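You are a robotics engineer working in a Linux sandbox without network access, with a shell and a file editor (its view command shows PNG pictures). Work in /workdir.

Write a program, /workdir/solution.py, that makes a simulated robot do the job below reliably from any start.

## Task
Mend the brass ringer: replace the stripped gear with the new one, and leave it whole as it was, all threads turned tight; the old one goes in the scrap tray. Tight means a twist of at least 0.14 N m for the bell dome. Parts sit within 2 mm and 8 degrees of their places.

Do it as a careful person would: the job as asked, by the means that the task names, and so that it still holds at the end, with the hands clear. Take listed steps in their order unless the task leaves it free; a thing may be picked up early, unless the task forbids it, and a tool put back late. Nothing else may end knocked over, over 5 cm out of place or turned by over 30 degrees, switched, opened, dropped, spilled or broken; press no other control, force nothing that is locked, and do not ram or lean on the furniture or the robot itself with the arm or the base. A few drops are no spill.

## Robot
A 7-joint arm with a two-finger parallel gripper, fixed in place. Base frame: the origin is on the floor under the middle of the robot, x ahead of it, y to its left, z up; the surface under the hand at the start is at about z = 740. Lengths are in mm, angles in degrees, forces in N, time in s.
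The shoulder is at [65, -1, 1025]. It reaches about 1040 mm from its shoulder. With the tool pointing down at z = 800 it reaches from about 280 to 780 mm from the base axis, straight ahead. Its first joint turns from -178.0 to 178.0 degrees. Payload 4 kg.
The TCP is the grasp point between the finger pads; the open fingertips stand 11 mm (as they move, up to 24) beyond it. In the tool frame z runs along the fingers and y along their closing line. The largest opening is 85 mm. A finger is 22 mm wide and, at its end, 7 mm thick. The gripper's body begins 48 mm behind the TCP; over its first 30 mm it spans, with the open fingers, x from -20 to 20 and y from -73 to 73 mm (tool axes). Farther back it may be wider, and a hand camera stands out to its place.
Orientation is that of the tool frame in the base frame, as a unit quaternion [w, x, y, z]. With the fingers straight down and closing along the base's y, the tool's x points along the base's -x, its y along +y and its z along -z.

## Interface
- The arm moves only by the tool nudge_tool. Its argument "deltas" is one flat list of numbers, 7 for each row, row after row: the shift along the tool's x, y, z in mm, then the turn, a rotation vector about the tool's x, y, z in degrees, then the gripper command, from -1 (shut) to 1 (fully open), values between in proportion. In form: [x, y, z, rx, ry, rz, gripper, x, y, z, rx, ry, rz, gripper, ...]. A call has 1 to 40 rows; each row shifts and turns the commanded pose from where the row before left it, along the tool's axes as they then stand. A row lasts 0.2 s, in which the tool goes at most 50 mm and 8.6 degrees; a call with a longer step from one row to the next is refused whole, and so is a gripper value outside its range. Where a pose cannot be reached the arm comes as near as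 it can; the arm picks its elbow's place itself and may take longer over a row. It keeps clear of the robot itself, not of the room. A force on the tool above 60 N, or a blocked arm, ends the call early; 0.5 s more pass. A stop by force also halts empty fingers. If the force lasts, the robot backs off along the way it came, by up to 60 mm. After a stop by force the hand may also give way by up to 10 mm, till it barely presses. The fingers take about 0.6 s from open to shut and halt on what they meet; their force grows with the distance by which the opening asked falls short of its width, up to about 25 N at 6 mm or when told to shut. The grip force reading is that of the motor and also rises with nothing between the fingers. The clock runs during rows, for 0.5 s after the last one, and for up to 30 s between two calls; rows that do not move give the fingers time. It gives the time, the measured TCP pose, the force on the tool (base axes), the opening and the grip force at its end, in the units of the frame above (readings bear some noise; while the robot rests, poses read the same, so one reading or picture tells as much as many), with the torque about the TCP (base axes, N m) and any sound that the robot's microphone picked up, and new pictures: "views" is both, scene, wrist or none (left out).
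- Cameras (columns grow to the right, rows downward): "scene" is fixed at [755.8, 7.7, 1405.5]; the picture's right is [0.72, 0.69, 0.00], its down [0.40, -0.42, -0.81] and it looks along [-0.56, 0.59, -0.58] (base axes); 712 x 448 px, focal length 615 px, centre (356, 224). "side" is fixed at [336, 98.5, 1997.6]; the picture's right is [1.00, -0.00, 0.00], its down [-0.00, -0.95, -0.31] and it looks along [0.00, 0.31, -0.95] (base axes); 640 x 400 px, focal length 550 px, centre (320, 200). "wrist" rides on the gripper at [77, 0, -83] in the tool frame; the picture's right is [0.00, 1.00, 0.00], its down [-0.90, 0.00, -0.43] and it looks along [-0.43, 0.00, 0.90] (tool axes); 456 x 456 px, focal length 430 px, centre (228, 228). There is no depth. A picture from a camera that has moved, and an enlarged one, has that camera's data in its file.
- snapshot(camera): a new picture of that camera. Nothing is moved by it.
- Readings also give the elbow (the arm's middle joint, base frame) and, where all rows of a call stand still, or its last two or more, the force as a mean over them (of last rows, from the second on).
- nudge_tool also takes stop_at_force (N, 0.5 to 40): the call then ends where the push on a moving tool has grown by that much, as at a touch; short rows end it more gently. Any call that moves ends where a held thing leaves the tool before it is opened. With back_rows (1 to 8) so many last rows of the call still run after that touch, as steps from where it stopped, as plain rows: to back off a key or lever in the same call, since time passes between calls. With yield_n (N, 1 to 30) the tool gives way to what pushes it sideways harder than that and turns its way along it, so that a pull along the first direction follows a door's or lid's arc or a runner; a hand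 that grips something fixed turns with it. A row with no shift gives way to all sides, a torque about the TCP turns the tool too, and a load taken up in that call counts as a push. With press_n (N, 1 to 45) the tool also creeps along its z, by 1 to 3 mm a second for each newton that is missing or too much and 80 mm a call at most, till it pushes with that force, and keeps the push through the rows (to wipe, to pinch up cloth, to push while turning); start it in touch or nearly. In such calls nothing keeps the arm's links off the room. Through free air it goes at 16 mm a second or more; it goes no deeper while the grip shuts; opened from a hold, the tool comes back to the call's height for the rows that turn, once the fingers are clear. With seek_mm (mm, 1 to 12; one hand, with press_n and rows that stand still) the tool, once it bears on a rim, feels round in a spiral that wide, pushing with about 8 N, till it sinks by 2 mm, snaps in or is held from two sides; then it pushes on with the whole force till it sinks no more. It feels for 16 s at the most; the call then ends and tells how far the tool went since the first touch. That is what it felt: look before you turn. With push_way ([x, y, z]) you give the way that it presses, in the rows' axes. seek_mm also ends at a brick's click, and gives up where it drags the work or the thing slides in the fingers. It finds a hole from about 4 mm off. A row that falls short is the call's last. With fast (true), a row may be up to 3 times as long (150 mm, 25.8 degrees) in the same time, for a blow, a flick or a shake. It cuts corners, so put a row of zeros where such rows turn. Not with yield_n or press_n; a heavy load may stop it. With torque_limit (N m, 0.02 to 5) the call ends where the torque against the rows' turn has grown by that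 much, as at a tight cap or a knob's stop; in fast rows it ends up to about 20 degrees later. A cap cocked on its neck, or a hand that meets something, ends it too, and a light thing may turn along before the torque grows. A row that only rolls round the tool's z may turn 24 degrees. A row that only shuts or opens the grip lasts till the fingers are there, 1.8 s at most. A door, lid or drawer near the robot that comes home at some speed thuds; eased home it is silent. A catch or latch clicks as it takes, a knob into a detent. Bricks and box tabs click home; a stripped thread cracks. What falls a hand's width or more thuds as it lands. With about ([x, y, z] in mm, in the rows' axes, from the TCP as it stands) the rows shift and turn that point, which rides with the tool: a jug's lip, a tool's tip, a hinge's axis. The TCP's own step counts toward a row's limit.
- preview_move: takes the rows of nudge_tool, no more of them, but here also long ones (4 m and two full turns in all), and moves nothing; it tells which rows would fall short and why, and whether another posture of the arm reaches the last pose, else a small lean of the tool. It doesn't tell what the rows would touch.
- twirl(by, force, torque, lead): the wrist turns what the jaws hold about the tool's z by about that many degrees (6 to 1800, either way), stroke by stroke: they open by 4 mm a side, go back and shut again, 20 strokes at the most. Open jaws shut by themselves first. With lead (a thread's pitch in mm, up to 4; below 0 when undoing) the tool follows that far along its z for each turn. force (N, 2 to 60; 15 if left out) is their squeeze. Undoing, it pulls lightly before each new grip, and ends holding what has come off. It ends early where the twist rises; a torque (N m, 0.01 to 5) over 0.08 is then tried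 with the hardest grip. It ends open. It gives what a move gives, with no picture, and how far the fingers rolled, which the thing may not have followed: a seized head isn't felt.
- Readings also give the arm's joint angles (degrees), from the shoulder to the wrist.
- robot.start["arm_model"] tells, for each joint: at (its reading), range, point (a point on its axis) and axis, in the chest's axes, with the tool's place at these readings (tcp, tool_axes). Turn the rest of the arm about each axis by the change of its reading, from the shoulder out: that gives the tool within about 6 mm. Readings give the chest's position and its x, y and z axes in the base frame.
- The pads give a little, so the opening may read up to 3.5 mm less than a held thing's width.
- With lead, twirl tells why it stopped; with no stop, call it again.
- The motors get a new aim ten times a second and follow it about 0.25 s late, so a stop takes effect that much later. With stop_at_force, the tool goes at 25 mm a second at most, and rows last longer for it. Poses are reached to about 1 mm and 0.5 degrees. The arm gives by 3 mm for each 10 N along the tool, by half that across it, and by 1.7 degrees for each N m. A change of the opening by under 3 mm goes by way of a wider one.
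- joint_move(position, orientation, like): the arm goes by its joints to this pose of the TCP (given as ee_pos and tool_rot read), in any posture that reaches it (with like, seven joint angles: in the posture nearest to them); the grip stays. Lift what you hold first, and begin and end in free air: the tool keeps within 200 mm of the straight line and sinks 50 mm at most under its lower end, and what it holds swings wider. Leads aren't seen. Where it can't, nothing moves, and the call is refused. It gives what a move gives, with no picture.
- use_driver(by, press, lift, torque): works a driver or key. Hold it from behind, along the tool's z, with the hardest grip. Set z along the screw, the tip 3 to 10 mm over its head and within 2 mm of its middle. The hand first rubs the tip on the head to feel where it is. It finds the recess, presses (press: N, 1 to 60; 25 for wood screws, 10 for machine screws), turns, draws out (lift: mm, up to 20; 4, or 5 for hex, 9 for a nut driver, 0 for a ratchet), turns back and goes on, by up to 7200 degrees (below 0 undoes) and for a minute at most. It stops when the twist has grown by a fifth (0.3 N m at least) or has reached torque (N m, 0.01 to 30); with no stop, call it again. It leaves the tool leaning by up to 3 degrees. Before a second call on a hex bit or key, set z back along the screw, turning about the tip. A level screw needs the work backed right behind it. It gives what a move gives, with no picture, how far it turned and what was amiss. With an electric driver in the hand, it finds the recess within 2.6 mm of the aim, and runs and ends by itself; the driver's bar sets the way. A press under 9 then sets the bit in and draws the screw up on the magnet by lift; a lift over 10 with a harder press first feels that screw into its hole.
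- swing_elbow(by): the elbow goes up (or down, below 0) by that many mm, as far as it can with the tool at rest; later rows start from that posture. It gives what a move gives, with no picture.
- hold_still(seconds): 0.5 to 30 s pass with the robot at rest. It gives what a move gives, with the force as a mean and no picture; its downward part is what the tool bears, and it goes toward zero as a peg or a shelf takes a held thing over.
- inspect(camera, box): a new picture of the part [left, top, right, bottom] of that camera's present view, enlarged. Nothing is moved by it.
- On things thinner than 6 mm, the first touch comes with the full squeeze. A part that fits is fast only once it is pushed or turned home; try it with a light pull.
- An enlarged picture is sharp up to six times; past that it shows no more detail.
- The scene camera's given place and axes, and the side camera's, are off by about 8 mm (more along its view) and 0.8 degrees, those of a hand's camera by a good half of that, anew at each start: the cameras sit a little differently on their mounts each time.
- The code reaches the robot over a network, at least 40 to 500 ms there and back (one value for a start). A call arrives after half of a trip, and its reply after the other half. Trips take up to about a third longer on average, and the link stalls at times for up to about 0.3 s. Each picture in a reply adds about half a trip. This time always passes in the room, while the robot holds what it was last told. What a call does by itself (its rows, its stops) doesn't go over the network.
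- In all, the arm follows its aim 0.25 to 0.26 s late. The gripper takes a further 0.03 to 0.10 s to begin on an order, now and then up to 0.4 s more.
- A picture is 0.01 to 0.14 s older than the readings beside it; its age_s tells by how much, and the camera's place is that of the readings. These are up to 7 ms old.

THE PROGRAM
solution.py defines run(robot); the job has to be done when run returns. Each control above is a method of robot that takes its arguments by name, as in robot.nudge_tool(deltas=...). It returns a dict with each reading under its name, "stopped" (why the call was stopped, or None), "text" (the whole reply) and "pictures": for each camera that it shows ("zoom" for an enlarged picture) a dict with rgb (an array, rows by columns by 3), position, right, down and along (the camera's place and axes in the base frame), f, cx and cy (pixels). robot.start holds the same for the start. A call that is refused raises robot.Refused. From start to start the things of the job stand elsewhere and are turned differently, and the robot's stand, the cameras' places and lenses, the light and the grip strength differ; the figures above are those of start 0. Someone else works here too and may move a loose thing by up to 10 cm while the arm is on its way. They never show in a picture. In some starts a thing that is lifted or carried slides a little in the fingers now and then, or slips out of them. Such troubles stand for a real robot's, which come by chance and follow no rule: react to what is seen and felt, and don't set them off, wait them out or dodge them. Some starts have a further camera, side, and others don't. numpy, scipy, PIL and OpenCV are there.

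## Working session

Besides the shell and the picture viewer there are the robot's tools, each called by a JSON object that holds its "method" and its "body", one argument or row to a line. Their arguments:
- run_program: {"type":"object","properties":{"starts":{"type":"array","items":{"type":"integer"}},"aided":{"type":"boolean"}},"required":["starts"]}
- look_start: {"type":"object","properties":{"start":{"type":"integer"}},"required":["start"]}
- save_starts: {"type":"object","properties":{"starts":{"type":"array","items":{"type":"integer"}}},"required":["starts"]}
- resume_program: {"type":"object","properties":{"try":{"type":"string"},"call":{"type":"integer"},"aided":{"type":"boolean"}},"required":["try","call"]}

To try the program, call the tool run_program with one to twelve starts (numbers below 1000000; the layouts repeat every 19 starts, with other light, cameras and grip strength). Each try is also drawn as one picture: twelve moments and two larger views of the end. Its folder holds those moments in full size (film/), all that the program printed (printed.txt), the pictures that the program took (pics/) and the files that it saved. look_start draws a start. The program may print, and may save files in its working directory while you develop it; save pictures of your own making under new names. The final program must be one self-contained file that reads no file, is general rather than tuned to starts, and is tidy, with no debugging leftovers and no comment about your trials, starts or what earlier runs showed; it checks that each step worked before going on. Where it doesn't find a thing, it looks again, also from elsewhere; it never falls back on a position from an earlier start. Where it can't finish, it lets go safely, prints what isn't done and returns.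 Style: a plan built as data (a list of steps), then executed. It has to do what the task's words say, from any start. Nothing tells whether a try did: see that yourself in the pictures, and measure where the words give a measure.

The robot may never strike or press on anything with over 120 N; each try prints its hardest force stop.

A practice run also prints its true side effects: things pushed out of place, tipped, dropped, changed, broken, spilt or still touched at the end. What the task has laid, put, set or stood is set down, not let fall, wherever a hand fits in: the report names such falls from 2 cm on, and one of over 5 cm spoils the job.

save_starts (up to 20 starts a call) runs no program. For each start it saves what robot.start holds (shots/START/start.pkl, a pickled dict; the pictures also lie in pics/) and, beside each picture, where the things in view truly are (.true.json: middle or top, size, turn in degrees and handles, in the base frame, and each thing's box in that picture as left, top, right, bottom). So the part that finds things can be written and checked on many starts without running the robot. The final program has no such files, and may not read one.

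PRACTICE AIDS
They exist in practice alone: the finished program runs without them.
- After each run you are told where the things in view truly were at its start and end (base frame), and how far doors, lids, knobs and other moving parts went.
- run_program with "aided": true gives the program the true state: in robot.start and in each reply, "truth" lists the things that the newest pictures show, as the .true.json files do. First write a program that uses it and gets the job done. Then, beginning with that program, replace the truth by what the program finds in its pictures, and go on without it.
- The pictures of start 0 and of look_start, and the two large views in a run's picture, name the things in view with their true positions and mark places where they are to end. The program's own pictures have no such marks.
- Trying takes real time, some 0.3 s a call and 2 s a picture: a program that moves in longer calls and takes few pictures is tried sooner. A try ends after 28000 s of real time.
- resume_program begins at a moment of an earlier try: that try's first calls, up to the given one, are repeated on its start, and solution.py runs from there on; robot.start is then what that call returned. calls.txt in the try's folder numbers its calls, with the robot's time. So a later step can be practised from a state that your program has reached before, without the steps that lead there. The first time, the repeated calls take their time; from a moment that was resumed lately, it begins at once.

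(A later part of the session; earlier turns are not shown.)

View /workdir/v/a.png

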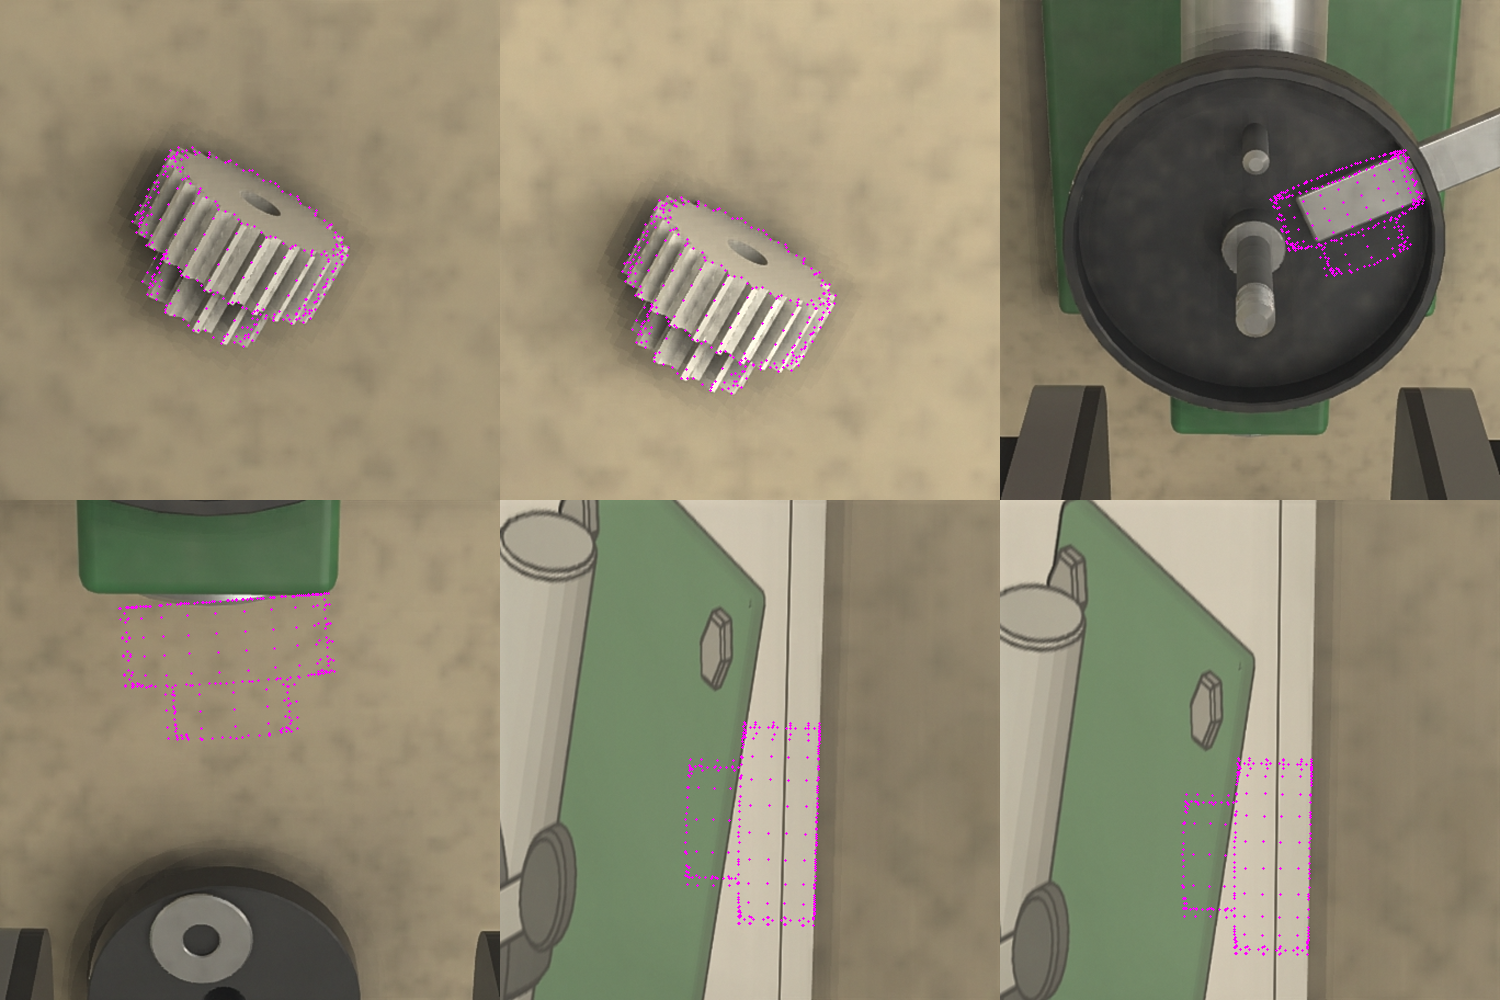

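```bash
cd /workdir && wc -l sol.py && sed -n 1,480p sol.py
```

```text
1393 sol.py
"""Mend the brass ringer: change its stripped gear and screw the dome tight again.

Things are found by colour and then measured by fitting their edges in pictures of the wrist camera.
Lengths are in mm, angles in degrees. PLAN, at the end, lists the steps of the job.
"""
import itertools
from dataclasses import dataclass
from functools import partial
from typing import Callable

import cv2
import numpy as np
from scipy.ndimage import maximum_filter1d, percentile_filter
from scipy.optimize import least_squares
from scipy.spatial.transform import Rotation

UP = np.array([0.0, 0.0, 1.0])
FLAT = np.array([1.0, 1.0, 0.0])
LEVEL = np.eye(3)

ROUGH_TABLE_Z = 740.0
TRAVEL = 145.0          # height of the TCP over the table that clears the ringer with a part in hand
LOOKOUT = 260.0         # height from which the table is searched
OVERVIEW = 320.0        # height that also clears the leaflet
LAST_LOOK = 28.0        # how far short of a grasp the hand stops to look once more
OPENING = 12.0          # by how much the fingers open beyond a part's width
ROLL_RANGE = 150.0      # how far the hand may point away from the arm's own direction
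DOME_TOP = 97.0         # over the table, when it is tight
THREAD_PITCH = 0.8
THREAD_DEPTH = 3.2
TIGHT = 0.2             # N m, with a margin over the 0.14 asked for
TRIES = 6
SEEN = 0.45             # the least match of a model with a picture that counts as seeing the thing


class Setback(Exception):
    """A step went wrong in a way that another try may mend."""


class Stuck(Exception):
    """The job cannot go on."""


# ---------------------------------------------------------------- geometry

def wrap(angle, period=360):
    return (angle + period / 2) % period - period / 2


def length(v):
    return np.linalg.norm(v, axis=-1)


def unit(v):
    return v / np.maximum(length(v), 1e-9)[..., None]


def heading_of(v):
    return float(np.degrees(np.arctan2(v[1], v[0])))


def toward(heading):
    angle = np.radians(heading)
    return np.stack([np.cos(angle), np.sin(angle), np.zeros_like(angle)], -1)


def turn(vector):
    """The rotation matrix for a rotation vector, or a stack of them."""
    return Rotation.from_rotvec(np.array(vector, float), degrees=True).as_matrix()


def turn_vector(matrix):
    return Rotation.from_matrix(matrix).as_rotvec(degrees=True)


def swing(a, b):
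    """The shortest rotation vector that takes direction a to direction b."""
    normal = np.cross(a, b)
    return unit(normal) * np.degrees(np.arctan2(length(normal), a @ b))


def hand_down(heading, pitch=0.0):
    """The tool pointing down, with its camera's side toward heading."""
    return turn(UP * heading) @ np.diag([1.0, -1.0, -1.0]) @ turn([0, pitch, 0])


def lattice(*axes):
    return np.stack(np.meshgrid(*axes), -1).reshape(-1, len(axes)).astype(float)


def level_grid(centre, half, step):
    x, y = np.meshgrid(*[np.arange(-half, half + step / 2, step)] * 2)
    return centre + np.dstack([x, y, 0 * x])


def cheapest(choices, further_cost):
    """Of (choice, cost) pairs, the choice that is cheapest with a further cost, which is never below zero."""
    best, least = None, np.inf
    for choice, cost in sorted(choices, key=lambda pair: pair[1]):
        if cost < least:
            best, least = min((best, least), (choice, cost + further_cost(choice)), key=lambda pair: pair[1])
    return best


@dataclass
class Pose:
    pos: np.ndarray
    rot: np.ndarray
    match: float = 0.0      # for a measured pose: how well the pictures bear it out, 0 to 1

    def place(self, points):
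        return self.pos + points @ self.rot.T

    def local(self, points):
        return (points - self.pos) @ self.rot

    def __mul__(self, other):
        return Pose(self.place(other.pos), self.rot @ other.rot)

    def inverse(self):
        return Pose(-self.pos @ self.rot, self.rot.T)

    @property
    def axis(self):
        return self.rot[:, 2]

    @property
    def tilt(self):
        return float(length(swing(UP, self.axis)))

    @property
    def yaw(self):
        return heading_of(turn(swing(self.axis, UP)) @ self.rot[:, 0])


CAMERA = Pose(np.array([77.0, 0.0, -83.4]), turn([0, -25.5, 0]) @ turn(90 * UP))      # in the tool's frame


# ---------------------------------------------------------------- shapes
# An edge model is an array of (point, tangent) pairs. It is made for an eye in the thing's own
# frame, either fine or without the details that would mislead a rough fit.

def circle(radius, z, count, x=0.0, y=0.0):
    angles = (np.arange(count) + 0.5) * 360 / count
    return np.stack([radius * toward(angles) + [x, y, z], toward(angles + 90)], 1)


def polygon(corners, per_side):
    sides = np.roll(corners, -1, 0) - corners
    return np.concatenate([np.stack([corners + (k + 0.5) / per_side * sides, unit(sides)], 1)
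                           for k in range(per_side)])


def rectangle(x0, x1, y0, y1, z, per_side):
    return polygon(np.array([[x0, y0, z], [x1, y0, z], [x1, y1, z], [x0, y1, z]], float), per_side)


def cog(count, root, tip, root_angle, tip_angle):
    tooth = (root, -root_angle), (tip, -tip_angle), (tip, tip_angle), (root, root_angle)
    return polygon(np.array([radius * toward(360 / count * k + a) for k in range(count) for radius, a in tooth]), 1)


def flanks(radius, heights, eye, x=0.0):
    """The two outlines of an upright rod."""
    side = radius * toward(heading_of(eye - [x, 0, 0]) + 90)
    return np.array([[sign * side + [x, 0, z], UP] for sign in (1, -1) for z in heights])


def stack_edges(eye, tiers, outlines, top_marks, bottom_marks, ridges=()):
    """What shows of discs (radius, top, bottom) on one axis: their outlines, and marks on their ends and sides."""
    slant = unit(eye)[2]
    edges = top_marks if slant > 0.3 else bottom_marks if slant < -0.3 else []
    for (radius, top, bottom), outline in zip(tiers, outlines):
        edges = edges + [outline + [z * UP, 0 * UP] for z, facing in ((top, slant), (bottom, -slant)) if facing > -0.7]
    if abs(slant) < 0.7:
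        edges += [flanks(radius, np.linspace(bottom + 0.5, top - 0.5, 8), eye) for radius, top, bottom in tiers]
        edges += ridges
    edges = np.concatenate(edges)
    rays = edges[:, None, 0] + np.arange(0.5, 40)[:, None] * unit(eye - edges[:, None, 0])
    inside = [(length(rays * FLAT) < radius - 1) & (rays[..., 2] < top) & (rays[..., 2] > bottom)
              for radius, top, bottom in tiers]
    return edges[~np.any(inside, (0, 2))]


DOME_SKIN = np.concatenate([circle(28, -23, 180)[:, 0]] + [
    circle(28 * np.cos(a), 13.5 * (np.sin(a) - 1), 180)[:, 0] for a in np.linspace(0, 1.5, 16)])
DOME_TIERS = (12, 0, -4), (20, -4, -10), (28, -10, -23)
STRIKER_TIERS = (18.8, -0.9, -7.2), (6, -7.2, -14)
GEAR_TIERS = (9, 0, -7), (5.2, -7, -12)
COGS = cog(24, 8.15, 9.47, 4.6, 1.55), cog(12, 4.35, 5.9, 10, 3) @ turn(7.5 * UP)
RIDGES = [np.array([[corner + z * UP, UP] for corner in tips for z in heights])
          for tips, heights in ((COGS[0][1::4, 0], (-1, -2.7, -4.3, -6)), (COGS[1][1::4, 0], (-8, -9.5, -11)))]
BOLTS = [(x, y) for x in (-36, 36) for y in (-29, 29)]
KNOB = (19.4, -41.8)
PIN_X = 15.5


def dome_edges(eye, fine):
    sight = unit(DOME_SKIN.mean(0) - eye)
    across = unit(np.cross(sight, [0.3, 0.9, 0.1]))
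    outward = toward(np.arange(0.0, 360, 4)) @ np.array([across, np.cross(sight, across), sight])
    rays = (DOME_SKIN - eye) / ((DOME_SKIN - eye) @ sight)[:, None]
    outline = np.stack([DOME_SKIN[np.argmax(outward @ rays.T, 1)], np.cross(sight, outward)], 1)
    return np.concatenate([outline, circle(26.5, -23, 48)]) if sight[2] > 0.2 else outline


def striker_edges(eye, fine):
    washers = [circle(radius, 0, count, x) for x in (-11.5, 11.5) for radius, count in ((6.95, 36), (2.45, 16))]
    return stack_edges(eye, STRIKER_TIERS, [circle(18.8, 0, 48), circle(6, 0, 24)], washers, [circle(3, -14, 16)])


def gear_edges(eye, fine):
    outlines = COGS if fine else (circle(8.9, 0, 40), circle(5.1, 0, 24))
    return stack_edges(eye, GEAR_TIERS, outlines, [circle(2.15, 0, 24)], [circle(2.15, -12, 24)], RIDGES)


def tray_edges(eye, fine):
    rim = rectangle(-49.6, 49.6, -39.3, 39.3, 0, 24)
    return rim[length(rim[:, 0]) < 58]


def stand_edges(eye, fine):
    """The ringer below its cup. Its origin is on the table under the post, and x points to the gear's pin."""
    bolts = [circle(4.3, 10.9, 10, *bolt) for bolt in BOLTS]
    return np.concatenate(bolts + [rectangle(-45, 45, -37.7, 37.7, 4, 24), rectangle(-40, -26, -13, 13, 56.5, 5),
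                                   circle(8, 68.6, 36, *KNOB)])


def cup_edges(eye, fine):
    """The ringer's empty cup with its post and pin, from a point of the post level with the rim."""
    return np.concatenate([circle(26.8, 0, 60), circle(25.05, 0, 60), circle(4.4, 0, 24), circle(1.5, 21.85, 12),
                           circle(0.97, 6.9, 12, PIN_X), flanks(1.7, np.linspace(-3, 5, 10), eye, PIN_X)])


def block(x0, x1, y0, y1, z0, z1):
    """Points that fill a box."""
    return lattice(*(np.linspace(a, b, int((b - a) / 4) + 2) for a, b in ((x0, x1), (y0, y1), (z0, z1))))


def drum(radius, z0, z1, x=0.0, y=0.0):
    """Points that fill an upright cylinder."""
    return np.concatenate([circle(r, z, int(2 * r) + 1, x, y)[:, 0] for r in np.arange(radius, 0, -5.0)
                           for z in np.linspace(z0, z1, int((z1 - z0) / 6) + 2)])


CUP_Z = 70.8
CUP_FLOOR = 66.0
RINGER_SOLID = np.concatenate(
    [block(-45, 45, -38, 38, 6, 6), block(-42, -26, -13, 13, 6, 57), block(-26, 46, -11, 11, 34, 56),
     drum(27, 58, CUP_FLOOR), circle(26.5, CUP_Z, 48)[:, 0], drum(2.5, CUP_FLOOR, 93),
     drum(1.7, CUP_FLOOR, 78, PIN_X), drum(8, 65, 69, *KNOB), drum(4, 66, 69, *np.multiply(KNOB, 0.7))]
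    + [drum(4.6, 8, 11, *bolt) for bolt in BOLTS])


@dataclass(frozen=True, eq=False)
class Thing:
    """A loose thing. Its origin is the middle of its top."""
    name: str
    edges: Callable
    solid: np.ndarray   # points that fill it
    radius: float
    height: float
    round: bool         # whether it looks about the same however it is turned about its axis
    cue: tuple          # weights of log red, green and blue in which it stands out
    tint: tuple         # range of its redness over blueness, against the table's
    width: float = 0.0  # between the pads
    squeeze: float = 0.0    # by how much less the fingers are told to open
    waist: float = 0.0  # depth under the top at which the pads bear
    bite: float = 0.0   # depth under the top to which the fingertips go
    seat: tuple = ()    # where its origin is when it has been put on the ringer
    lift: float = 0.0   # how far over its seat it comes free of the pin or post

    @property
    def grain(self):
        """The size of the details that a rough fit goes by."""
        return max(0.6, self.radius / 30)

    def spins(self, pose, most, step):
        """The turns about its axis that a rough fit has to try."""
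        return turn((np.zeros(1) if self.round else np.arange(-most, most + 1, step))[:, None] * pose.axis)

    def middle(self, pose):
        return pose.place(-self.height / 2 * UP)

    def lowest(self, pose):
        return pose.place(self.solid)[:, 2].min()

    def resting(self, rot, floor):
        """Its pose when it lies turned like this with its middle over a point of the floor."""
        pose = Pose(np.zeros(3), rot)
        return Pose(floor - self.middle(pose) * FLAT - self.lowest(pose) * UP, rot)


def filled(tiers):
    return np.concatenate([drum(radius, bottom, top) for radius, top, bottom in tiers])


TRAY_FLOOR = 4.0
TRAY_SOLID = np.concatenate([rectangle(-48, 48, -38, 38, z, 24)[:, 0] for z in (4, -4, -12, -20, -28)])
DOME = Thing("dome", dome_edges, filled(DOME_TIERS), 28, 23, True, (0.3, 0.7, -1), (0.2, 3),
             55.5, 8, 17.5, 20.5, (0, 0, DOME_TOP + THREAD_DEPTH), 3)
STRIKER = Thing("striker", striker_edges, filled(STRIKER_TIERS), 19, 14, False, (0, -1, 0), (-1, 0.1),
                38, 4, 4, 9.3, (0, 0, 85), 22)
OLD_GEAR = Thing("stripped gear", gear_edges, filled(GEAR_TIERS), 9, 12, True, (0.8, 0.8, -1), (0.08, 3),
                 16.6, 3.4, 3.5, 5.6, (PIN_X, 0, 78), 12)
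NEW_GEAR = Thing("new gear", gear_edges, filled(GEAR_TIERS), 9, 12, True, (-1, 0, 1.6), (-1, 0.08),
                 16.6, 3.4, 3.5, 6.8, (PIN_X, 0, 78), 12)
TRAY = Thing("scrap tray", tray_edges, TRAY_SOLID, 50, 28, False, (1, -1, 0), (0.15, 3))


def fingertip(gap):
    """How far the fingertips stand beyond the TCP at an opening."""
    return np.sqrt(57.15 ** 2 - (gap / 2 - 5) ** 2) - 32.6


def pad_edges(eye, fine):
    """The inner edges of the fingertips, wide open."""
    return np.array([[[x, y, fingertip(85.2)], [1, 0, 0]] for y in (-42.15, 42.15) for x in np.linspace(-8, 8, 12)])


def hand_boxes(width):
    """The room that the hand needs to come in and close on a part, as boxes (x0, x1, y0, y1, front z)."""
    tip, half = fingertip(width), (width + OPENING) / 2
    fingers = [(-11, 11, *sorted((side * width / 2, side * (half + thick))), front)
               for side in (1, -1) for thick, front in ((7.5, tip), (17, tip - 6))]
    return np.array(fingers + [(-20, 20, -half - 32, half + 32, tip - 34), (-20, 20, -66, 66, -48),
                               (-44, 44, -44, 44, -72), (55, 100, -20, 20, -58), (-90, 90, -90, 90, -150)])


def front_corners(boxes):
    return np.array([(x, y, box[4]) for box in boxes for x in box[:2] for y in box[2:4]])


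def clearances(boxes, points):
    """The distance from each box to the nearest of the points, below zero for a point inside."""
    x, y, z = points.T[:, None, :]
    x0, x1, y0, y1, front = boxes.T[:, :, None]
    outside = np.stack([np.maximum(x0 - x, x - x1), np.maximum(y0 - y, y - y1), z - front], -1)
    return (length(np.maximum(outside, 0)) + np.minimum(outside.max(-1), 0)).min(1, initial=99)


# ---------------------------------------------------------------- vision

FINE = 0.6      # a fit that looks no farther than this for edges uses the fine model


def blur(image, sigma):
    return cv2.GaussianBlur(image, (0, 0), max(sigma, 0.6))


def read_pixels(image, pixels):
    return cv2.remap(image, pixels.astype(np.float32), None, cv2.INTER_LINEAR, borderMode=cv2.BORDER_REPLICATE)


class View:
    """A picture together with the place of its camera, corrected by how that sits on its mount."""

    def __init__(self, picture, mount=np.zeros(6)):
        self.tone = picture["rgb"].astype(np.float32) + 20
        self.size = np.array(self.tone.shape[1::-1])
        self.f = picture["f"]
        self.centre = np.array([picture["cx"], picture["cy"]]) - 0.5
        axes = np.column_stack([picture["right"], picture["down"], picture["along"]])
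        self.given = Pose(np.array(picture["position"], float), Rotation.from_matrix(axes).as_matrix())
        self.remount(mount)
        self.edge_fields = {}

    def remount(self, mount):
        self.eye = self.given * Pose(mount[:3], turn(mount[3:6]))

    def project(self, points):
        seen = self.eye.local(points)
        return self.centre + self.f * seen[..., :2] / np.maximum(seen[..., 2:], 1e-3)

    def on_level(self, pixels, z):
        flat = (pixels - self.centre) / self.f
        rays = np.concatenate([flat, np.ones_like(flat[..., :1])], -1) @ self.eye.rot.T
        return self.eye.pos + rays * (z - self.eye.pos[2]) / rays[..., 2:]

    def scale(self, point):
        """Pixels to a millimetre at a point."""
        return self.f / max(self.eye.local(point)[2], 1.0)

    def shows(self, points, margin=2):
        pixels = self.project(points)
        return np.all((pixels > margin) & (pixels < self.size - margin), -1)

    def colours(self, points):
        """Log red, green and blue at a grid of points."""
        return np.log(read_pixels(self.tone, self.project(points)))

    def edge_field(self, sigma):
        """At each pixel, the way that the blurred picture's edges run, as a vector of twice that angle."""
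        if sigma not in self.edge_fields:
            soft = np.log(blur(self.tone, sigma))
            gx, gy = (cv2.Sobel(soft, -1, *order, scale=sigma / 8) for order in ((1, 0), (0, 1)))
            xx, yy, xy = ((a * b).mean(-1) for a, b in ((gx, gx), (gy, gy), (gx, gy)))
            self.edge_fields[sigma] = np.dstack([xx - yy, 2 * xy]) / (xx + yy + 0.015 ** 2)[..., None]
        return self.edge_fields[sigma]


def edge_pixels(view, edges, pos, rot):
    """The pixels of a model's edges and their normals in the picture, for one pose or a stack of them."""
    points = pos[..., None, :] + edges[:, 0] @ np.swapaxes(rot, -1, -2)
    pixels = view.project(points)
    along = unit(view.project(points + 0.1 * edges[:, 1] @ np.swapaxes(rot, -1, -2)) - pixels)
    return pixels, along[..., ::-1] * [1, -1]


def edge_match(view, edges, pos, rot, grain):
    """For a stack of poses: how well the picture's edges run along the model's, from 0 (by chance) to 1."""
    ways, matches = view.edge_field(round(max(grain * view.scale(pos.mean(0)), 0.9), 1)), []
    for k in range(0, len(pos), 2000):
        pixels, normals = edge_pixels(view, edges, pos[k:k + 2000], rot[k:k + 2000])
        nx, ny = normals[..., 0], normals[..., 1]
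        due = np.stack([nx * nx - ny * ny, 2 * nx * ny], -1)
        due -= due.mean(1, keepdims=True)       # so that a band of straight lines matches nothing
        matches.append((read_pixels(ways, pixels) * due).sum((1, 2)) / np.square(due).sum((1, 2)))
    return np.concatenate(matches)


def nearest_edges(view, edges, pose, reach):
    """For each edge of a model: its normal, the clearest edge within reach along that, and its weight."""
    pixels, normals = edge_pixels(view, edges, pose.pos, pose.rot)
    span = max(reach * view.scale(pose.pos), 2.0)
    steps = np.linspace(-span, span, 25)
    soft = blur(view.tone, span / 6)
    line = pixels[:, None] + steps[:, None] * normals[:, None]
    outer, inner = (read_pixels(soft, line + side * max(span / 6, 0.8) * normals[:, None]) for side in (1, -1))
    change = length(outer - inner) / outer.mean((1, 2))[:, None]
    before, here, after = change[:, :-2], change[:, 1:-1], change[:, 2:]
    peaks = np.sqrt(here) * ((here >= before) & (here > after)) * np.exp(-(steps[1:-1] / span) ** 2)
    best = np.arange(len(pixels)), peaks.argmax(1)
    found = (peaks[best] > 0) & view.shows(pose.place(edges[:, 0]), span)
    between = found * (before - after)[best] / np.minimum(2 * (before - 2 * here + after)[best], -1e-6)
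    shift = steps[1:-1][best[1]] + between * (steps[1] - steps[0])
    return normals, pixels + shift[:, None] * normals, found * np.minimum(here[best] / 0.12, 1)


def refine(model, views, guess, spread, reaches, frame=LEVEL):
    """Pull a pose onto the edges in the views. spread tells how freely it may shift and turn along frame's axes."""
    def moved(change):
        return guess.pos + change[..., :3] @ frame.T, turn(change[..., 3:] @ frame.T) @ guess.rot

    change, stiffness = np.zeros(6), 1 / np.square(spread)
    for reach in reaches:
        pose, found = Pose(*moved(change)), []
        for view in views:
            edges = model(pose.local(view.eye.pos), reach <= FINE)
            normals, targets, weights = nearest_edges(view, edges, pose, reach)
            pixels, _ = edge_pixels(view, edges, *moved(change + 0.01 * np.eye(7, 6, -1)))
            misses = ((targets - pixels) * normals).sum(-1) / view.scale(pose.pos)
            found.append((100 * (misses[0] - misses[1:]).T, misses[0], weights))
        slope, miss, weight = map(np.concatenate, zip(*found))
        step = np.zeros(6)
        for _ in range(5):
            trust = weight / (1 + ((miss - slope @ step) / (0.3 * reach)) ** 2) ** 2 / reach ** 2
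            step = np.linalg.solve(slope.T * trust @ slope + np.diag(stiffness),
                                   slope.T @ (trust * miss) - stiffness * change)
        change = change + step
    pose = Pose(*moved(change))
    pose.match = min(edge_match(view, model(pose.local(view.eye.pos), True), pose.pos[None], pose.rot[None],
                                reaches[-1] / 2)[0] for view in views)
    return pose


def likeliest(model, views, guess, shifts, turns, grain, count=1):
    """Of the guess under all these shifts and turns, the few distinct poses that match the views best."""
    pairs = lattice(np.arange(len(shifts)), np.arange(len(turns))).astype(int)
    pos, rot = (guess.pos + shifts)[pairs[:, 0]], (turns @ guess.rot)[pairs[:, 1]]
    score = np.mean([edge_match(view, model(guess.local(view.eye.pos), grain < FINE / 2), pos, rot, grain)
                     for view in views], 0)
    poses = []
    for _ in range(count):
        best = score.argmax()
        poses.append(Pose(pos[best], rot[best], score[best]))
        score[(length(pos - pos[best]) < 3 * grain) & (length(rot - rot[best]).max(-1) < 0.3)] = -9
    return poses
```

```bash
cd /workdir && sed -n 480,950p sol.py
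```

```text
def polish(thing, views, pose, spread, frame=LEVEL):
    """Refine a rough pose, and find a gear's teeth on the way."""
    pose = refine(thing.edges, views, pose, spread, np.array([2.5, 1.6, 1.2]) * thing.grain, frame)
    if thing.edges is gear_edges:
        nudges = lattice([-0.4, 0, 0.4], [-0.4, 0, 0.4], [0]) @ pose.rot.T
        pose, = likeliest(thing.edges, views, pose, nudges, turn(np.arange(-15, 15, 1.5)[:, None] * pose.axis), 0.2)
    return refine(thing.edges, views, pose, spread, np.array([0.8, 0.7, 0.5, 0.4]) * thing.grain, frame)


def fit(thing, views, guess, within, spread, leans=np.zeros((1, 3)), spin=90, frame=LEVEL):
    """The pose of a thing near a guess. It is sought within these shifts, leans and spins along frame's axes."""
    steps = np.array([1.7, 1.7, 3.4]) * thing.grain
    shifts = lattice(*(step * np.arange(-(most // step), most // step + 1) for most, step in zip(within, steps)))
    turns = (turn(leans @ frame.T)[:, None] @ thing.spins(guess, spin, 6)).reshape(-1, 3, 3)
    rough = likeliest(thing.edges, views, guess, shifts @ frame.T, turns, thing.grain, 4)
    return max((polish(thing, views, pose, spread, frame) for pose in rough), key=lambda pose: pose.match)


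def fit_any_way_up(part, view, guess, within):
    """The pose of a part that lies near a guess and as low: upright, upside down or else at any tilt."""
    def merit(pose):
        return (pose.match - 0.3) * np.sqrt(len(part.edges(pose.local(view.eye.pos), True)))

    def sparse_edges(eye, fine):
        edges = part.edges(eye, fine)
        return edges[::1 + len(edges) // 80]

    floor, spread = part.middle(guess) * FLAT + part.lowest(guess) * UP, (5, 5, 5, 10, 10, 10)
    poses = [fit(part, [view], part.resting(turn([tilt, 0, 0]), floor), (within, within, 0), spread) for tilt in (0, 180)]
    if max(poses, key=merit).match < 0.78:
        grain = 0.3 + part.radius / 25
        shifts = level_grid(np.zeros(3), within, 1.7 * grain).reshape(-1, 3)
        for tilt in range(15, 180, 15):
            headings = np.linspace(0, 360, 2 + int(22 * np.sin(np.radians(tilt))), endpoint=False)
            rough = [likeliest(sparse_edges, [view], pose, shifts, part.spins(pose, 80, 20), grain)[0]
                     for pose in (part.resting(turn(tilt * toward(heading)), floor) for heading in headings)]
            poses += [polish(part, [view], pose, spread) for pose in sorted(rough, key=lambda pose: -pose.match)[:3]]
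    return max(poses, key=merit)


def blobs(thing, views, centre, half):
    """Places on centre's level where a patch of the thing's size stands out in its colour, best first."""
    grid, scores = level_grid(centre, half, thing.radius / 8), []
    for view in views:
        colours = view.colours(grid)
        cue = colours @ np.float32(thing.cue)
        inside, soft = blur(cue, 3.2), blur(cue, 1.5)
        around = [np.roll(soft, np.round(13 * toward(h)[:2]).astype(int), (0, 1)) for h in np.arange(0.0, 360, 30)]
        score = (inside - np.sort(around, 0)[-3]) * view.shows(grid)
        if thing is DOME:       # polished brass is shaded all over, and a printed dome is flat
            shading = cv2.morphologyEx(colours[..., 1], cv2.MORPH_GRADIENT, np.ones((3, 3)))
            score *= (inside > np.median(cue) + 0.2) * np.minimum(percentile_filter(shading, 20, 9) / 0.08, 1) ** 2
        scores.append(score)
    score = np.sort(scores, 0)[-2:].min(0)
    peaks = (score > 0.05) & (score == cv2.dilate(score, np.ones((15, 15))))
    return list(grid[peaks][np.argsort(-score[peaks])])


def redness(view, points):
    colours = view.colours(points[None])[0]
    return float(np.median(colours[:, 0] - colours[:, 2]))


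def table_texture(view, grid):
    """The fine pattern that a view shows on a level grid, and where that is faint enough to be bare table."""
    shade = view.colours(grid).mean(-1)
    pattern = blur(shade, 1) - blur(shade, 3.5)
    return pattern, view.shows(grid) & (abs(pattern) < 0.075)


def texture_matches(views, centre, reach):
    """For each two views, the pixels at which they show the same patches of the table."""
    step, half = 0.8, 16
    grid, slack = level_grid(centre, 190, step), int(reach / step) + 1
    patterns, plain = zip(*(table_texture(view, grid) for view in views))
    usable = [cv2.erode(mask.astype(np.uint8), np.ones((2 * half + 5,) * 2)) for mask in plain]
    places = range(half + slack, len(grid) - half - slack, 20)
    for i, j in itertools.combinations(range(len(views)), 2):
        pairs = []
        for row, col in itertools.product(places, places):
            if not (usable[i][row, col] and usable[j][row, col]):
                continue
            patch, field = (np.clip(patterns[k][row - r:row + r + 1, col - r:col + r + 1], -0.075, 0.075)
                            for k, r in ((i, half), (j, half + slack)))
            score = cv2.matchTemplate(field, patch, cv2.TM_CCOEFF_NORMED)
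            _, best, _, (u, v) = cv2.minMaxLoc(score)
            if best > 0.55 and 0 < u < 2 * slack and 0 < v < 2 * slack:
                du, dv = ((a - c) / (2 * (a - 2 * b + c) - 1e-9) for a, b, c in (score[v, u - 1:u + 2], score[v - 1:v + 2, u]))
                pairs.append([grid[row, col], grid[row, col] + step * np.array([u - slack + du, v - slack + dv, 0])])
        if pairs:
            first, second = np.swapaxes(pairs, 0, 1)
            yield views[i], views[i].project(first), views[j], views[j].project(second)


def calibrate(views, centre):
    """How the wrist camera sits on its mount, and the table's height: what makes the views agree on the table."""
    def disagreement(guess):
        for view in views:
            view.remount(guess)
        z = centre[2] + guess[6]
        gaps = [(a.on_level(at_a, z) - b.on_level(at_b, z))[:, :2].ravel() for a, at_a, b, at_b in matches]
        return np.concatenate(gaps + [guess / [30, 30, 30, 5, 5, 5, 100]])

    guess = np.zeros(7)
    for reach, loss in ((28, "soft_l1"), (6, "cauchy"), (3, "cauchy")):
        matches = list(texture_matches(views, centre + UP * guess[6], reach))
        guess = least_squares(disagreement, guess, loss=loss, f_scale=0.3).x
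        gaps = abs(disagreement(guess))
    if len(gaps) < 200 or np.median(gaps) > 0.5:
        raise Setback("the views do not agree on the table")
    errors = []
    for view in views:      # the table tells the camera's depth on the hand only roughly, and the fingers tell it well
        tool = view.given * CAMERA.inverse()
        pads = refine(pad_edges, [view], tool, (0.01, 1, 5, 0.01, 0.01, 0.01), (2, 1.5, 1, 0.7, 0.6), tool.rot)
        errors.append(tool.local(pads.pos)[2])
    guess[:3] -= np.median(errors) * CAMERA.rot[2]
    for view in views:
        view.remount(guess)
    return guess[:6], centre[2] + guess[6] + np.median(errors)


def bare_table(views, grid):
    """Where on a grid at the table's level two views show the same faint pattern, so that nothing stands there."""
    layers = []
    for view in views:
        pattern, plain = table_texture(view, grid)
        layers.append((pattern, blur(pattern ** 2, 5) + 1e-9, cv2.erode(plain.astype(np.uint8), np.ones((9, 9))) > 0))
    bare = np.zeros(grid.shape[:2], bool)
    for (a, power_a, plain_a), (b, power_b, plain_b) in itertools.combinations(layers, 2):
        bare |= plain_a & plain_b & (blur(a * b, 5) > 0.6 * np.sqrt(power_a * power_b))
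    kernel = np.ones((13, 13), np.uint8)
    return cv2.morphologyEx(cv2.morphologyEx(bare.astype(np.uint8), cv2.MORPH_OPEN, kernel), cv2.MORPH_CLOSE, kernel)


# ---------------------------------------------------------------- the robot

class Arm:
    """Moves the tool to poses in the base frame, and takes pictures with its camera."""

    def __init__(self, robot):
        self.robot = robot
        self.opening = 85.0
        self.held = None
        self.lost = None                # a part that has left the fingers
        self.offset = np.zeros(3)       # from the tool's readings to the frame of the camera's
        self.note(robot.start)
        model = robot.start["arm_model"]
        base, shoulder, _, elbow, _, wrist, _ = np.add(robot.start["chest position"], model["point"])
        self.base = base * FLAT
        self.shoulder = self.base + UP * shoulder[2]
        self.upper_arm, self.forearm = length(elbow - shoulder), length(wrist - elbow)
        self.hand_length = length(np.subtract(model["tcp"], model["point"][5]))
        self.mount = np.zeros(6)
        self.lens = View(robot.start["pictures"]["wrist"])

    def note(self, reply):
        w, x, y, z = reply["tool_rot"]
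        self.tool = Pose(self.offset + reply["ee_pos"], Rotation.from_quat([x, y, z, w]).as_matrix())
        self.aim = self.tool        # the commanded pose, as well as it is known
        self.gap = reply["finger_gap"]
        self.wrist_roll = reply["joint angles"][6]
        self.reply = reply
        if self.held and self.gap < self.opening + 1.2:
            self.lost, self.held = self.held, None
            raise Setback(f"the {self.lost.name} has left the fingers")
        return reply.get("stopped")

    def nudge(self, rows, **options):
        """Run rows of shifts and turns in the tool's axes. Returns why they stopped early, if they did."""
        for first in range(0, len(rows), 40):
            deltas = [float(value) for row in rows[first:first + 40] for value in (*row, self.opening / 42.5 - 1)]
            stopped = self.note(self.robot.nudge_tool(deltas=deltas, **options))
            if stopped:
                return stopped
        return None

    def follow(self, poses, **options):
        """Move through poses, one to a row."""
        steps = [a.inverse() * b for a, b in zip([self.aim] + poses, poses)]
        stopped = self.nudge([[*step.pos, *turn_vector(step.rot)] for step in steps], **options)
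        if not stopped and "yield_n" not in options:
            error = poses[-1].inverse() * self.tool
            trust = 0.2 if length(error.pos) < 4 else 1.0
            self.aim = poses[-1] * Pose(trust * error.pos, turn(trust * turn_vector(error.rot)))
        return stopped

    def azimuth(self, point):
        return heading_of(point - self.base)

    def roll(self, point, heading):
        """About how far the last joint is turned when the hand has this heading at a point."""
        return wrap(heading - self.azimuth(point))

    def easy_heading(self, point, heading):
        """The heading nearest to this one that the wrist can take at a point."""
        return self.azimuth(point) + np.clip(self.roll(point, heading), -ROLL_RANGE, ROLL_RANGE)

    def posture(self, tool):
        """With the elbow up: how far the wrist is from the shoulder, how far it bends, and its last joint's turn."""
        line = tool.pos - self.hand_length * tool.axis - self.shoulder
        span = length(line)
        dip = np.arccos(np.clip((self.forearm ** 2 + span ** 2 - self.upper_arm ** 2) / (2 * self.forearm * span), -1, 1))
        forearm = (np.cos(dip) * unit(line) + np.sin(dip) * unit(np.cross(np.cross(UP, line), line))) @ tool.rot
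        return span, length(swing(UP, forearm)), heading_of(forearm)

    def overreach(self, tool):
        """By how much a pose of the tool is too far off for the arm."""
        return max(self.posture(tool)[0] + 25 - self.upper_arm - self.forearm, 0)

    def strain(self, tool):
        """How near a pose of the tool takes the arm to its limits, or to a straight wrist. Zero if it is easy."""
        span, bend, roll = self.posture(tool)
        return self.overreach(tool) + 2 * np.maximum([280 - span, 15 - bend, bend - 108, abs(roll) - 158], 0).sum()

    def nearest(self, pos, rot):
        """The position nearest to this one, on its level, that the tool can take."""
        inward = toward(self.azimuth(pos) + 180)
        return next((pos + way * inward for way in range(0, 400, 4) if not self.overreach(Pose(pos + way * inward, rot))), pos)

    def leg(self, here, there, step):
        """Poses on an arc round the base, with the hand rolling the way round that its last joint allows."""
        def polar(pose, joint):
            lean = swing(-UP, pose.axis)
            roll = joint + wrap(self.roll(pose.pos, heading_of(turn(-lean) @ pose.rot[:, 0])) - joint)
            return np.array([self.azimuth(pose.pos), length((pose.pos - self.base) * FLAT), pose.pos[2], roll, *lean])

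        start = polar(here, self.wrist_roll if here is self.aim else self.posture(here)[2])
        change = polar(there, self.posture(there)[2]) - start
        if abs(wrap(change[3])) < 20:
            change[3] = wrap(change[3])
        distance = length([np.radians(change[0]) * (start[1] + max(change[1], 0)), *change[1:3]])
        count = int(np.ceil(max(distance / step, (abs(change[0] + change[3]) + length(change[4:])) / 8, 1)))
        return [Pose(self.base + radius * toward(azimuth) + UP * z, turn(lean) @ hand_down(azimuth + roll))
                for azimuth, radius, z, roll, *lean in np.linspace(start, start + change, count + 1)[1:]]

    def route(self, *stops):
        """The poses of a way through (pose, length of a row) pairs."""
        poses = [self.aim]
        for pose, step in stops:
            poses += self.leg(poses[-1], pose, step)
        return poses[1:]

    def go(self, pos, rot=None, step=40.0, **options):
        return self.follow(self.route((Pose(pos, self.aim.rot if rot is None else rot), step)), **options)

    def arrive(self, poses, **options):
        """A move that has to get to its end."""
        stopped = self.follow(poses, **options)
        if stopped or length(poses[-1].pos - self.tool.pos) > 10:
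            raise Setback(f"the hand did not get to {np.round(poses[-1].pos)} ({stopped or 'out of reach'})")

    def settle(self, pos, tolerance):
        """Take out the small error that a move leaves."""
        for _ in range(4):
            error = pos - self.tool.pos
            if length(error) < tolerance:
                return
            self.go(self.aim.pos + 0.5 * error)

    def fingers(self, opening):
        aim, self.opening = self.aim, min(opening, 85)
        self.nudge([[0] * 6] * 2)
        self.aim = aim

    def look(self):
        return View(self.robot.snapshot(camera="wrist")["pictures"]["wrist"], self.mount)

    def zoom(self, point, radius):
        """An enlarged picture of the space round a point."""
        lens = self.lens
        lens.given = self.tool * CAMERA
        lens.remount(self.mount)
        size = int(np.clip(2 * radius * lens.scale(point), lens.size.min() / 6, lens.size.min()))
        left, top = (int(v) for v in np.clip(lens.project(point) - size / 2, 0, lens.size - size))
        reply = self.robot.inspect(camera="wrist", box=[left, top, left + size, top + size])
        return View(reply["pictures"]["zoom"], self.mount)


# ---------------------------------------------------------------- the job

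MAP_HALF = 480


class Job:
    """What is known of the bench, and the steps of the work."""

    def __init__(self, robot):
        self.robot = robot
        self.arm = Arm(robot)
        self.table = ROUGH_TABLE_Z
        self.ringer = None
        self.undone = 0.0       # how far the dome stands over its tight place on the thread
        self.places = {}        # where each loose thing was last seen or put
        self.dome_is_off = False
        self.grasp = None       # the held part's pose in the tool's frame
        self.failed_grasps = []
        self.survey_views = []
        self.map = None         # a grid of points on the table
        self.bare = None        # which of them are known to be clear
        self.table_redness = 0.0

    # ---- getting about

    def above(self, point, height):
        return point * FLAT + UP * (self.table + height)

    def doorstep(self, tool, height):
        """Where the hand begins or ends the straight way along its own axis to a pose, no higher than height."""
        way = np.clip((self.table + height - tool.pos[2]) / max(-tool.axis[2], 0.1), 0, 70)
        return Pose(self.arm.nearest(tool.pos - way * tool.axis, tool.rot), tool.rot)

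    def aloft(self, point, rot, height):
        return Pose(self.arm.nearest(self.above(point, height), rot), rot)

    def way_up(self, height):
        """Stops that draw the hand back along its own axis, slowly at first, and take it at least this high."""
        here = self.arm.aim
        if here.pos[2] > self.table + height - 5:
            return []
        door = self.doorstep(here, height)
        stops = [(door, 20), (self.aloft(door.pos, here.rot, height), 30)]
        if here.pos[2] < self.table + TRAVEL - 5:
            stops.insert(0, (self.doorstep(here, here.pos[2] - self.table + 20), 5))
        return stops

    def travel(self, point, rot, height=TRAVEL):
        self.arm.arrive(self.arm.route(*self.way_up(height), (self.aloft(point, rot, height), 40)))

    def rise(self, height=TRAVEL):
        if self.way_up(height):
            self.arm.arrive(self.arm.route(*self.way_up(height)))

    def in_reach(self, points):
        return abs(length((points - self.arm.base) * FLAT) - 540) < 290

    def work_heading(self):
        """The heading at which the fingers close across the line from post to pin."""
        yaw = self.ringer.yaw
        return yaw if abs(self.arm.roll(self.ringer.pos, yaw)) < ROLL_RANGE - 10 else yaw + 180

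    def headings(self, point):
        """The headings that the hand can take at a point, the handiest first."""
        headings = self.work_heading() + np.array(sorted(range(-165, 181, 15), key=abs))
        return headings[abs(self.arm.roll(point, headings)) < ROLL_RANGE]

    def seat(self, part):
        return self.ringer * Pose(np.array(part.seat, float), LEVEL)

    # ---- the ringer and the table

    def domes_in(self, view):
        """Where a picture seems to show the dome on the ringer, likeliest first."""
        spots = [spot for spot in blobs(DOME, [view], UP * (self.table + 88), 850) if self.in_reach(spot)][:5]
        poses = [fit(DOME, [view], Pose(spot + 9 * UP, LEVEL), (24, 24, 0), (9, 9, 9, 0.1, 0.1, 0.1)) for spot in spots]
        ranked = sorted(enumerate(poses), key=lambda entry: 0.08 * entry[0] - entry[1].match)
        return [pose for _, pose in ranked if pose.match > SEEN]

    def dome_sightings(self):
        """Guesses at the dome's place: from the fixed cameras, and then from all round the robot."""
        arm = self.arm
        cameras = [name for name in ("scene", "side") if name in self.robot.start["pictures"]]
        for azimuth in [None] + sorted(np.arange(-100.0, 101, 40), key=lambda a: abs(a - arm.azimuth(arm.tool.pos))):
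            views = []
            if azimuth is not None:
                self.travel(arm.base + 460 * toward(azimuth), hand_down(azimuth + ROLL_RANGE), OVERVIEW)
                views.append(arm.look())
            views += [View(self.robot.snapshot(camera=name)["pictures"][name]) for name in cameras]
            for view in views:
                yield from self.domes_in(view)[:1]

    def find_dome(self):
        for guess in self.dome_sightings():
            guess.pos = self.above(guess.pos, DOME_TOP)
            heading = self.arm.azimuth(guess.pos) + 135 * np.sign(self.arm.wrist_roll)
            views = self.two_views(guess.pos, heading, OVERVIEW, partial(self.arm.zoom, guess.pos, 80))
            dome = fit(DOME, views, guess, (36, 36, 14), (9, 9, 9, 0.1, 0.1, 0.1))
            if dome.match > 0.55 and abs(dome.pos[2] - guess.pos[2]) < 25:
                return dome
        raise Stuck("the ringer is nowhere to be seen")

    def survey(self):
        """Look at the ringer from all sides, for the camera's mount, the ringer's place and a map of the table."""
        arm = self.arm
        dome, sense = self.find_dome(), np.sign(arm.wrist_roll)
        views, offsets = [], []
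        for roll, height, pitch in ((135, 260, 0), (45, 260, 0), (-45, 260, 0), (-135, 260, 0), (-90, 170, 20), (90, 170, -20)):
            self.travel(dome.pos, hand_down(arm.azimuth(dome.pos) + sense * roll, pitch), height)
            views.append(arm.look())
            offsets.append(views[-1].given.pos - arm.tool.place(CAMERA.pos))
        arm.mount, self.table = calibrate(views, self.above(dome.pos, 0))
        arm.offset = arm.offset + np.mean(offsets, 0)
        arm.note(arm.reply)

        dome = fit(DOME, views, Pose(self.above(dome.pos, DOME_TOP), LEVEL), (16, 16, 0), (9, 9, 5, 0.1, 0.1, 0.1))
        self.table = dome.pos[2] - DOME_TOP
        yaws = turn(np.arange(0.0, 360, 1.5)[:, None] * UP)
        stand, = likeliest(stand_edges, views, Pose(self.above(dome.pos, 0), LEVEL), np.zeros((1, 3)), yaws, 1.0)
        self.ringer = refine(stand_edges, views, stand, (0.02, 0.02, 0.02, 0.01, 0.01, 3), (2, 1.5, 1, 1))
        if dome.match < SEEN:
            raise Setback("the ringer does not look as it should")
        self.places = {DOME: dome, STRIKER: self.seat(STRIKER), OLD_GEAR: self.seat(OLD_GEAR)}

        self.survey_views = views
        self.map = level_grid(self.ringer.pos, MAP_HALF, 1.0)
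        self.bare = bare_table(views, self.map)
        self.table_redness = redness(views[0], self.map[(self.bare > 0) & views[0].shows(self.map)][::20])

    def distance_to(self, mask):
        """For each point of the map, how far it is from the nearest one that is marked."""
        return cv2.distanceTransform((mask == 0).astype(np.uint8), cv2.DIST_L2, 5)

    def on_plate(self, points, margin=0):
        return np.all(abs(self.ringer.local(points))[..., :2] < np.add((45, 38), margin), -1)

    def hidden(self, point, tool):
        """Whether the ringer stands between a point and the camera when the tool is at this pose."""
        sight, solid = unit(tool.place(CAMERA.pos) - point), self.ringer.place(RINGER_SOLID) - point
        return np.any((solid @ sight > 25) & (length(np.cross(solid, sight)) < 11))

    def known_ground(self):
        """The map's points that are bare table or lie under the ringer or a thing that has been seen."""
        known = (self.bare > 0) | self.on_plate(self.map, 16)
        for thing, pose in self.places.items():
            known |= length((self.map - pose.pos) * FLAT) < 1.3 * thing.radius + 10
        return known

    def free_spot(self, part, margin=32):
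        """A place on the bare table near the ringer, if possible with this much room all round the part."""
        room = np.minimum(self.distance_to(self.bare == 0), length(self.map - self.ringer.pos) - 65)
        for thing, pose in self.places.items():
            if thing is not part:
                room = np.minimum(room, length((self.map - pose.pos) * FLAT) - 1.3 * thing.radius)
        far = np.maximum(length((self.map - self.arm.base) * FLAT) - 580, 0)
        worth = np.minimum(room, part.radius + margin) - 0.06 * length(self.map - self.ringer.pos) - 0.2 * far
        best = np.unravel_index(np.where(self.in_reach(self.map), worth, -99).argmax(), room.shape)
        if room[best] < part.radius + 8:
            raise Stuck(f"there is no room on the table for the {part.name}")
        return self.map[best]

    # ---- finding loose things

    def two_views(self, point, heading, height, take_picture):
        rot, views = hand_down(self.arm.easy_heading(point, heading)), []
        for side in (-40, 40):
            self.travel(point + side * rot[:, 1], rot, height)
            views.append(take_picture())
        return views

    def floor_under(self, point):
        """The point of the table, or of the ringer's cup, that lies under a point."""
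        return self.above(point, CUP_FLOOR if length((point - self.ringer.pos) * FLAT) < 25 else 0)

    def spots(self, thing, views):
        """Where these views seem to show a thing, on the table or in the ringer's cup."""
        off_table = self.distance_to(self.known_ground())
        others = [(other, pose) for other, pose in self.places.items() if other is not thing and other is not TRAY]
        on_table = []
        for spot in blobs(thing, views, self.above(self.ringer.pos, 0.8 * thing.height), MAP_HALF - 10):
            col, row, _ = np.round(spot - self.map[0, 0]).astype(int)
            taken = any(length(spot - pose.pos) < other.radius for other, pose in others)
            if off_table[row, col] < thing.radius + 15 and self.in_reach(spot) and not taken:
                on_table.append(self.above(spot, thing.height))
        in_cup = blobs(thing, views, self.above(self.ringer.pos, CUP_FLOOR + thing.height), 50) if thing.width else []
        for spot in sorted(on_table[:10], key=self.on_plate) + in_cup[:2]:
            pose = Pose(spot, LEVEL)
            if any(view.shows(spot) and self.has_colour(thing, pose, view) for view in views):
                yield pose

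    def has_colour(self, thing, pose, view):
        low, high = thing.tint
```

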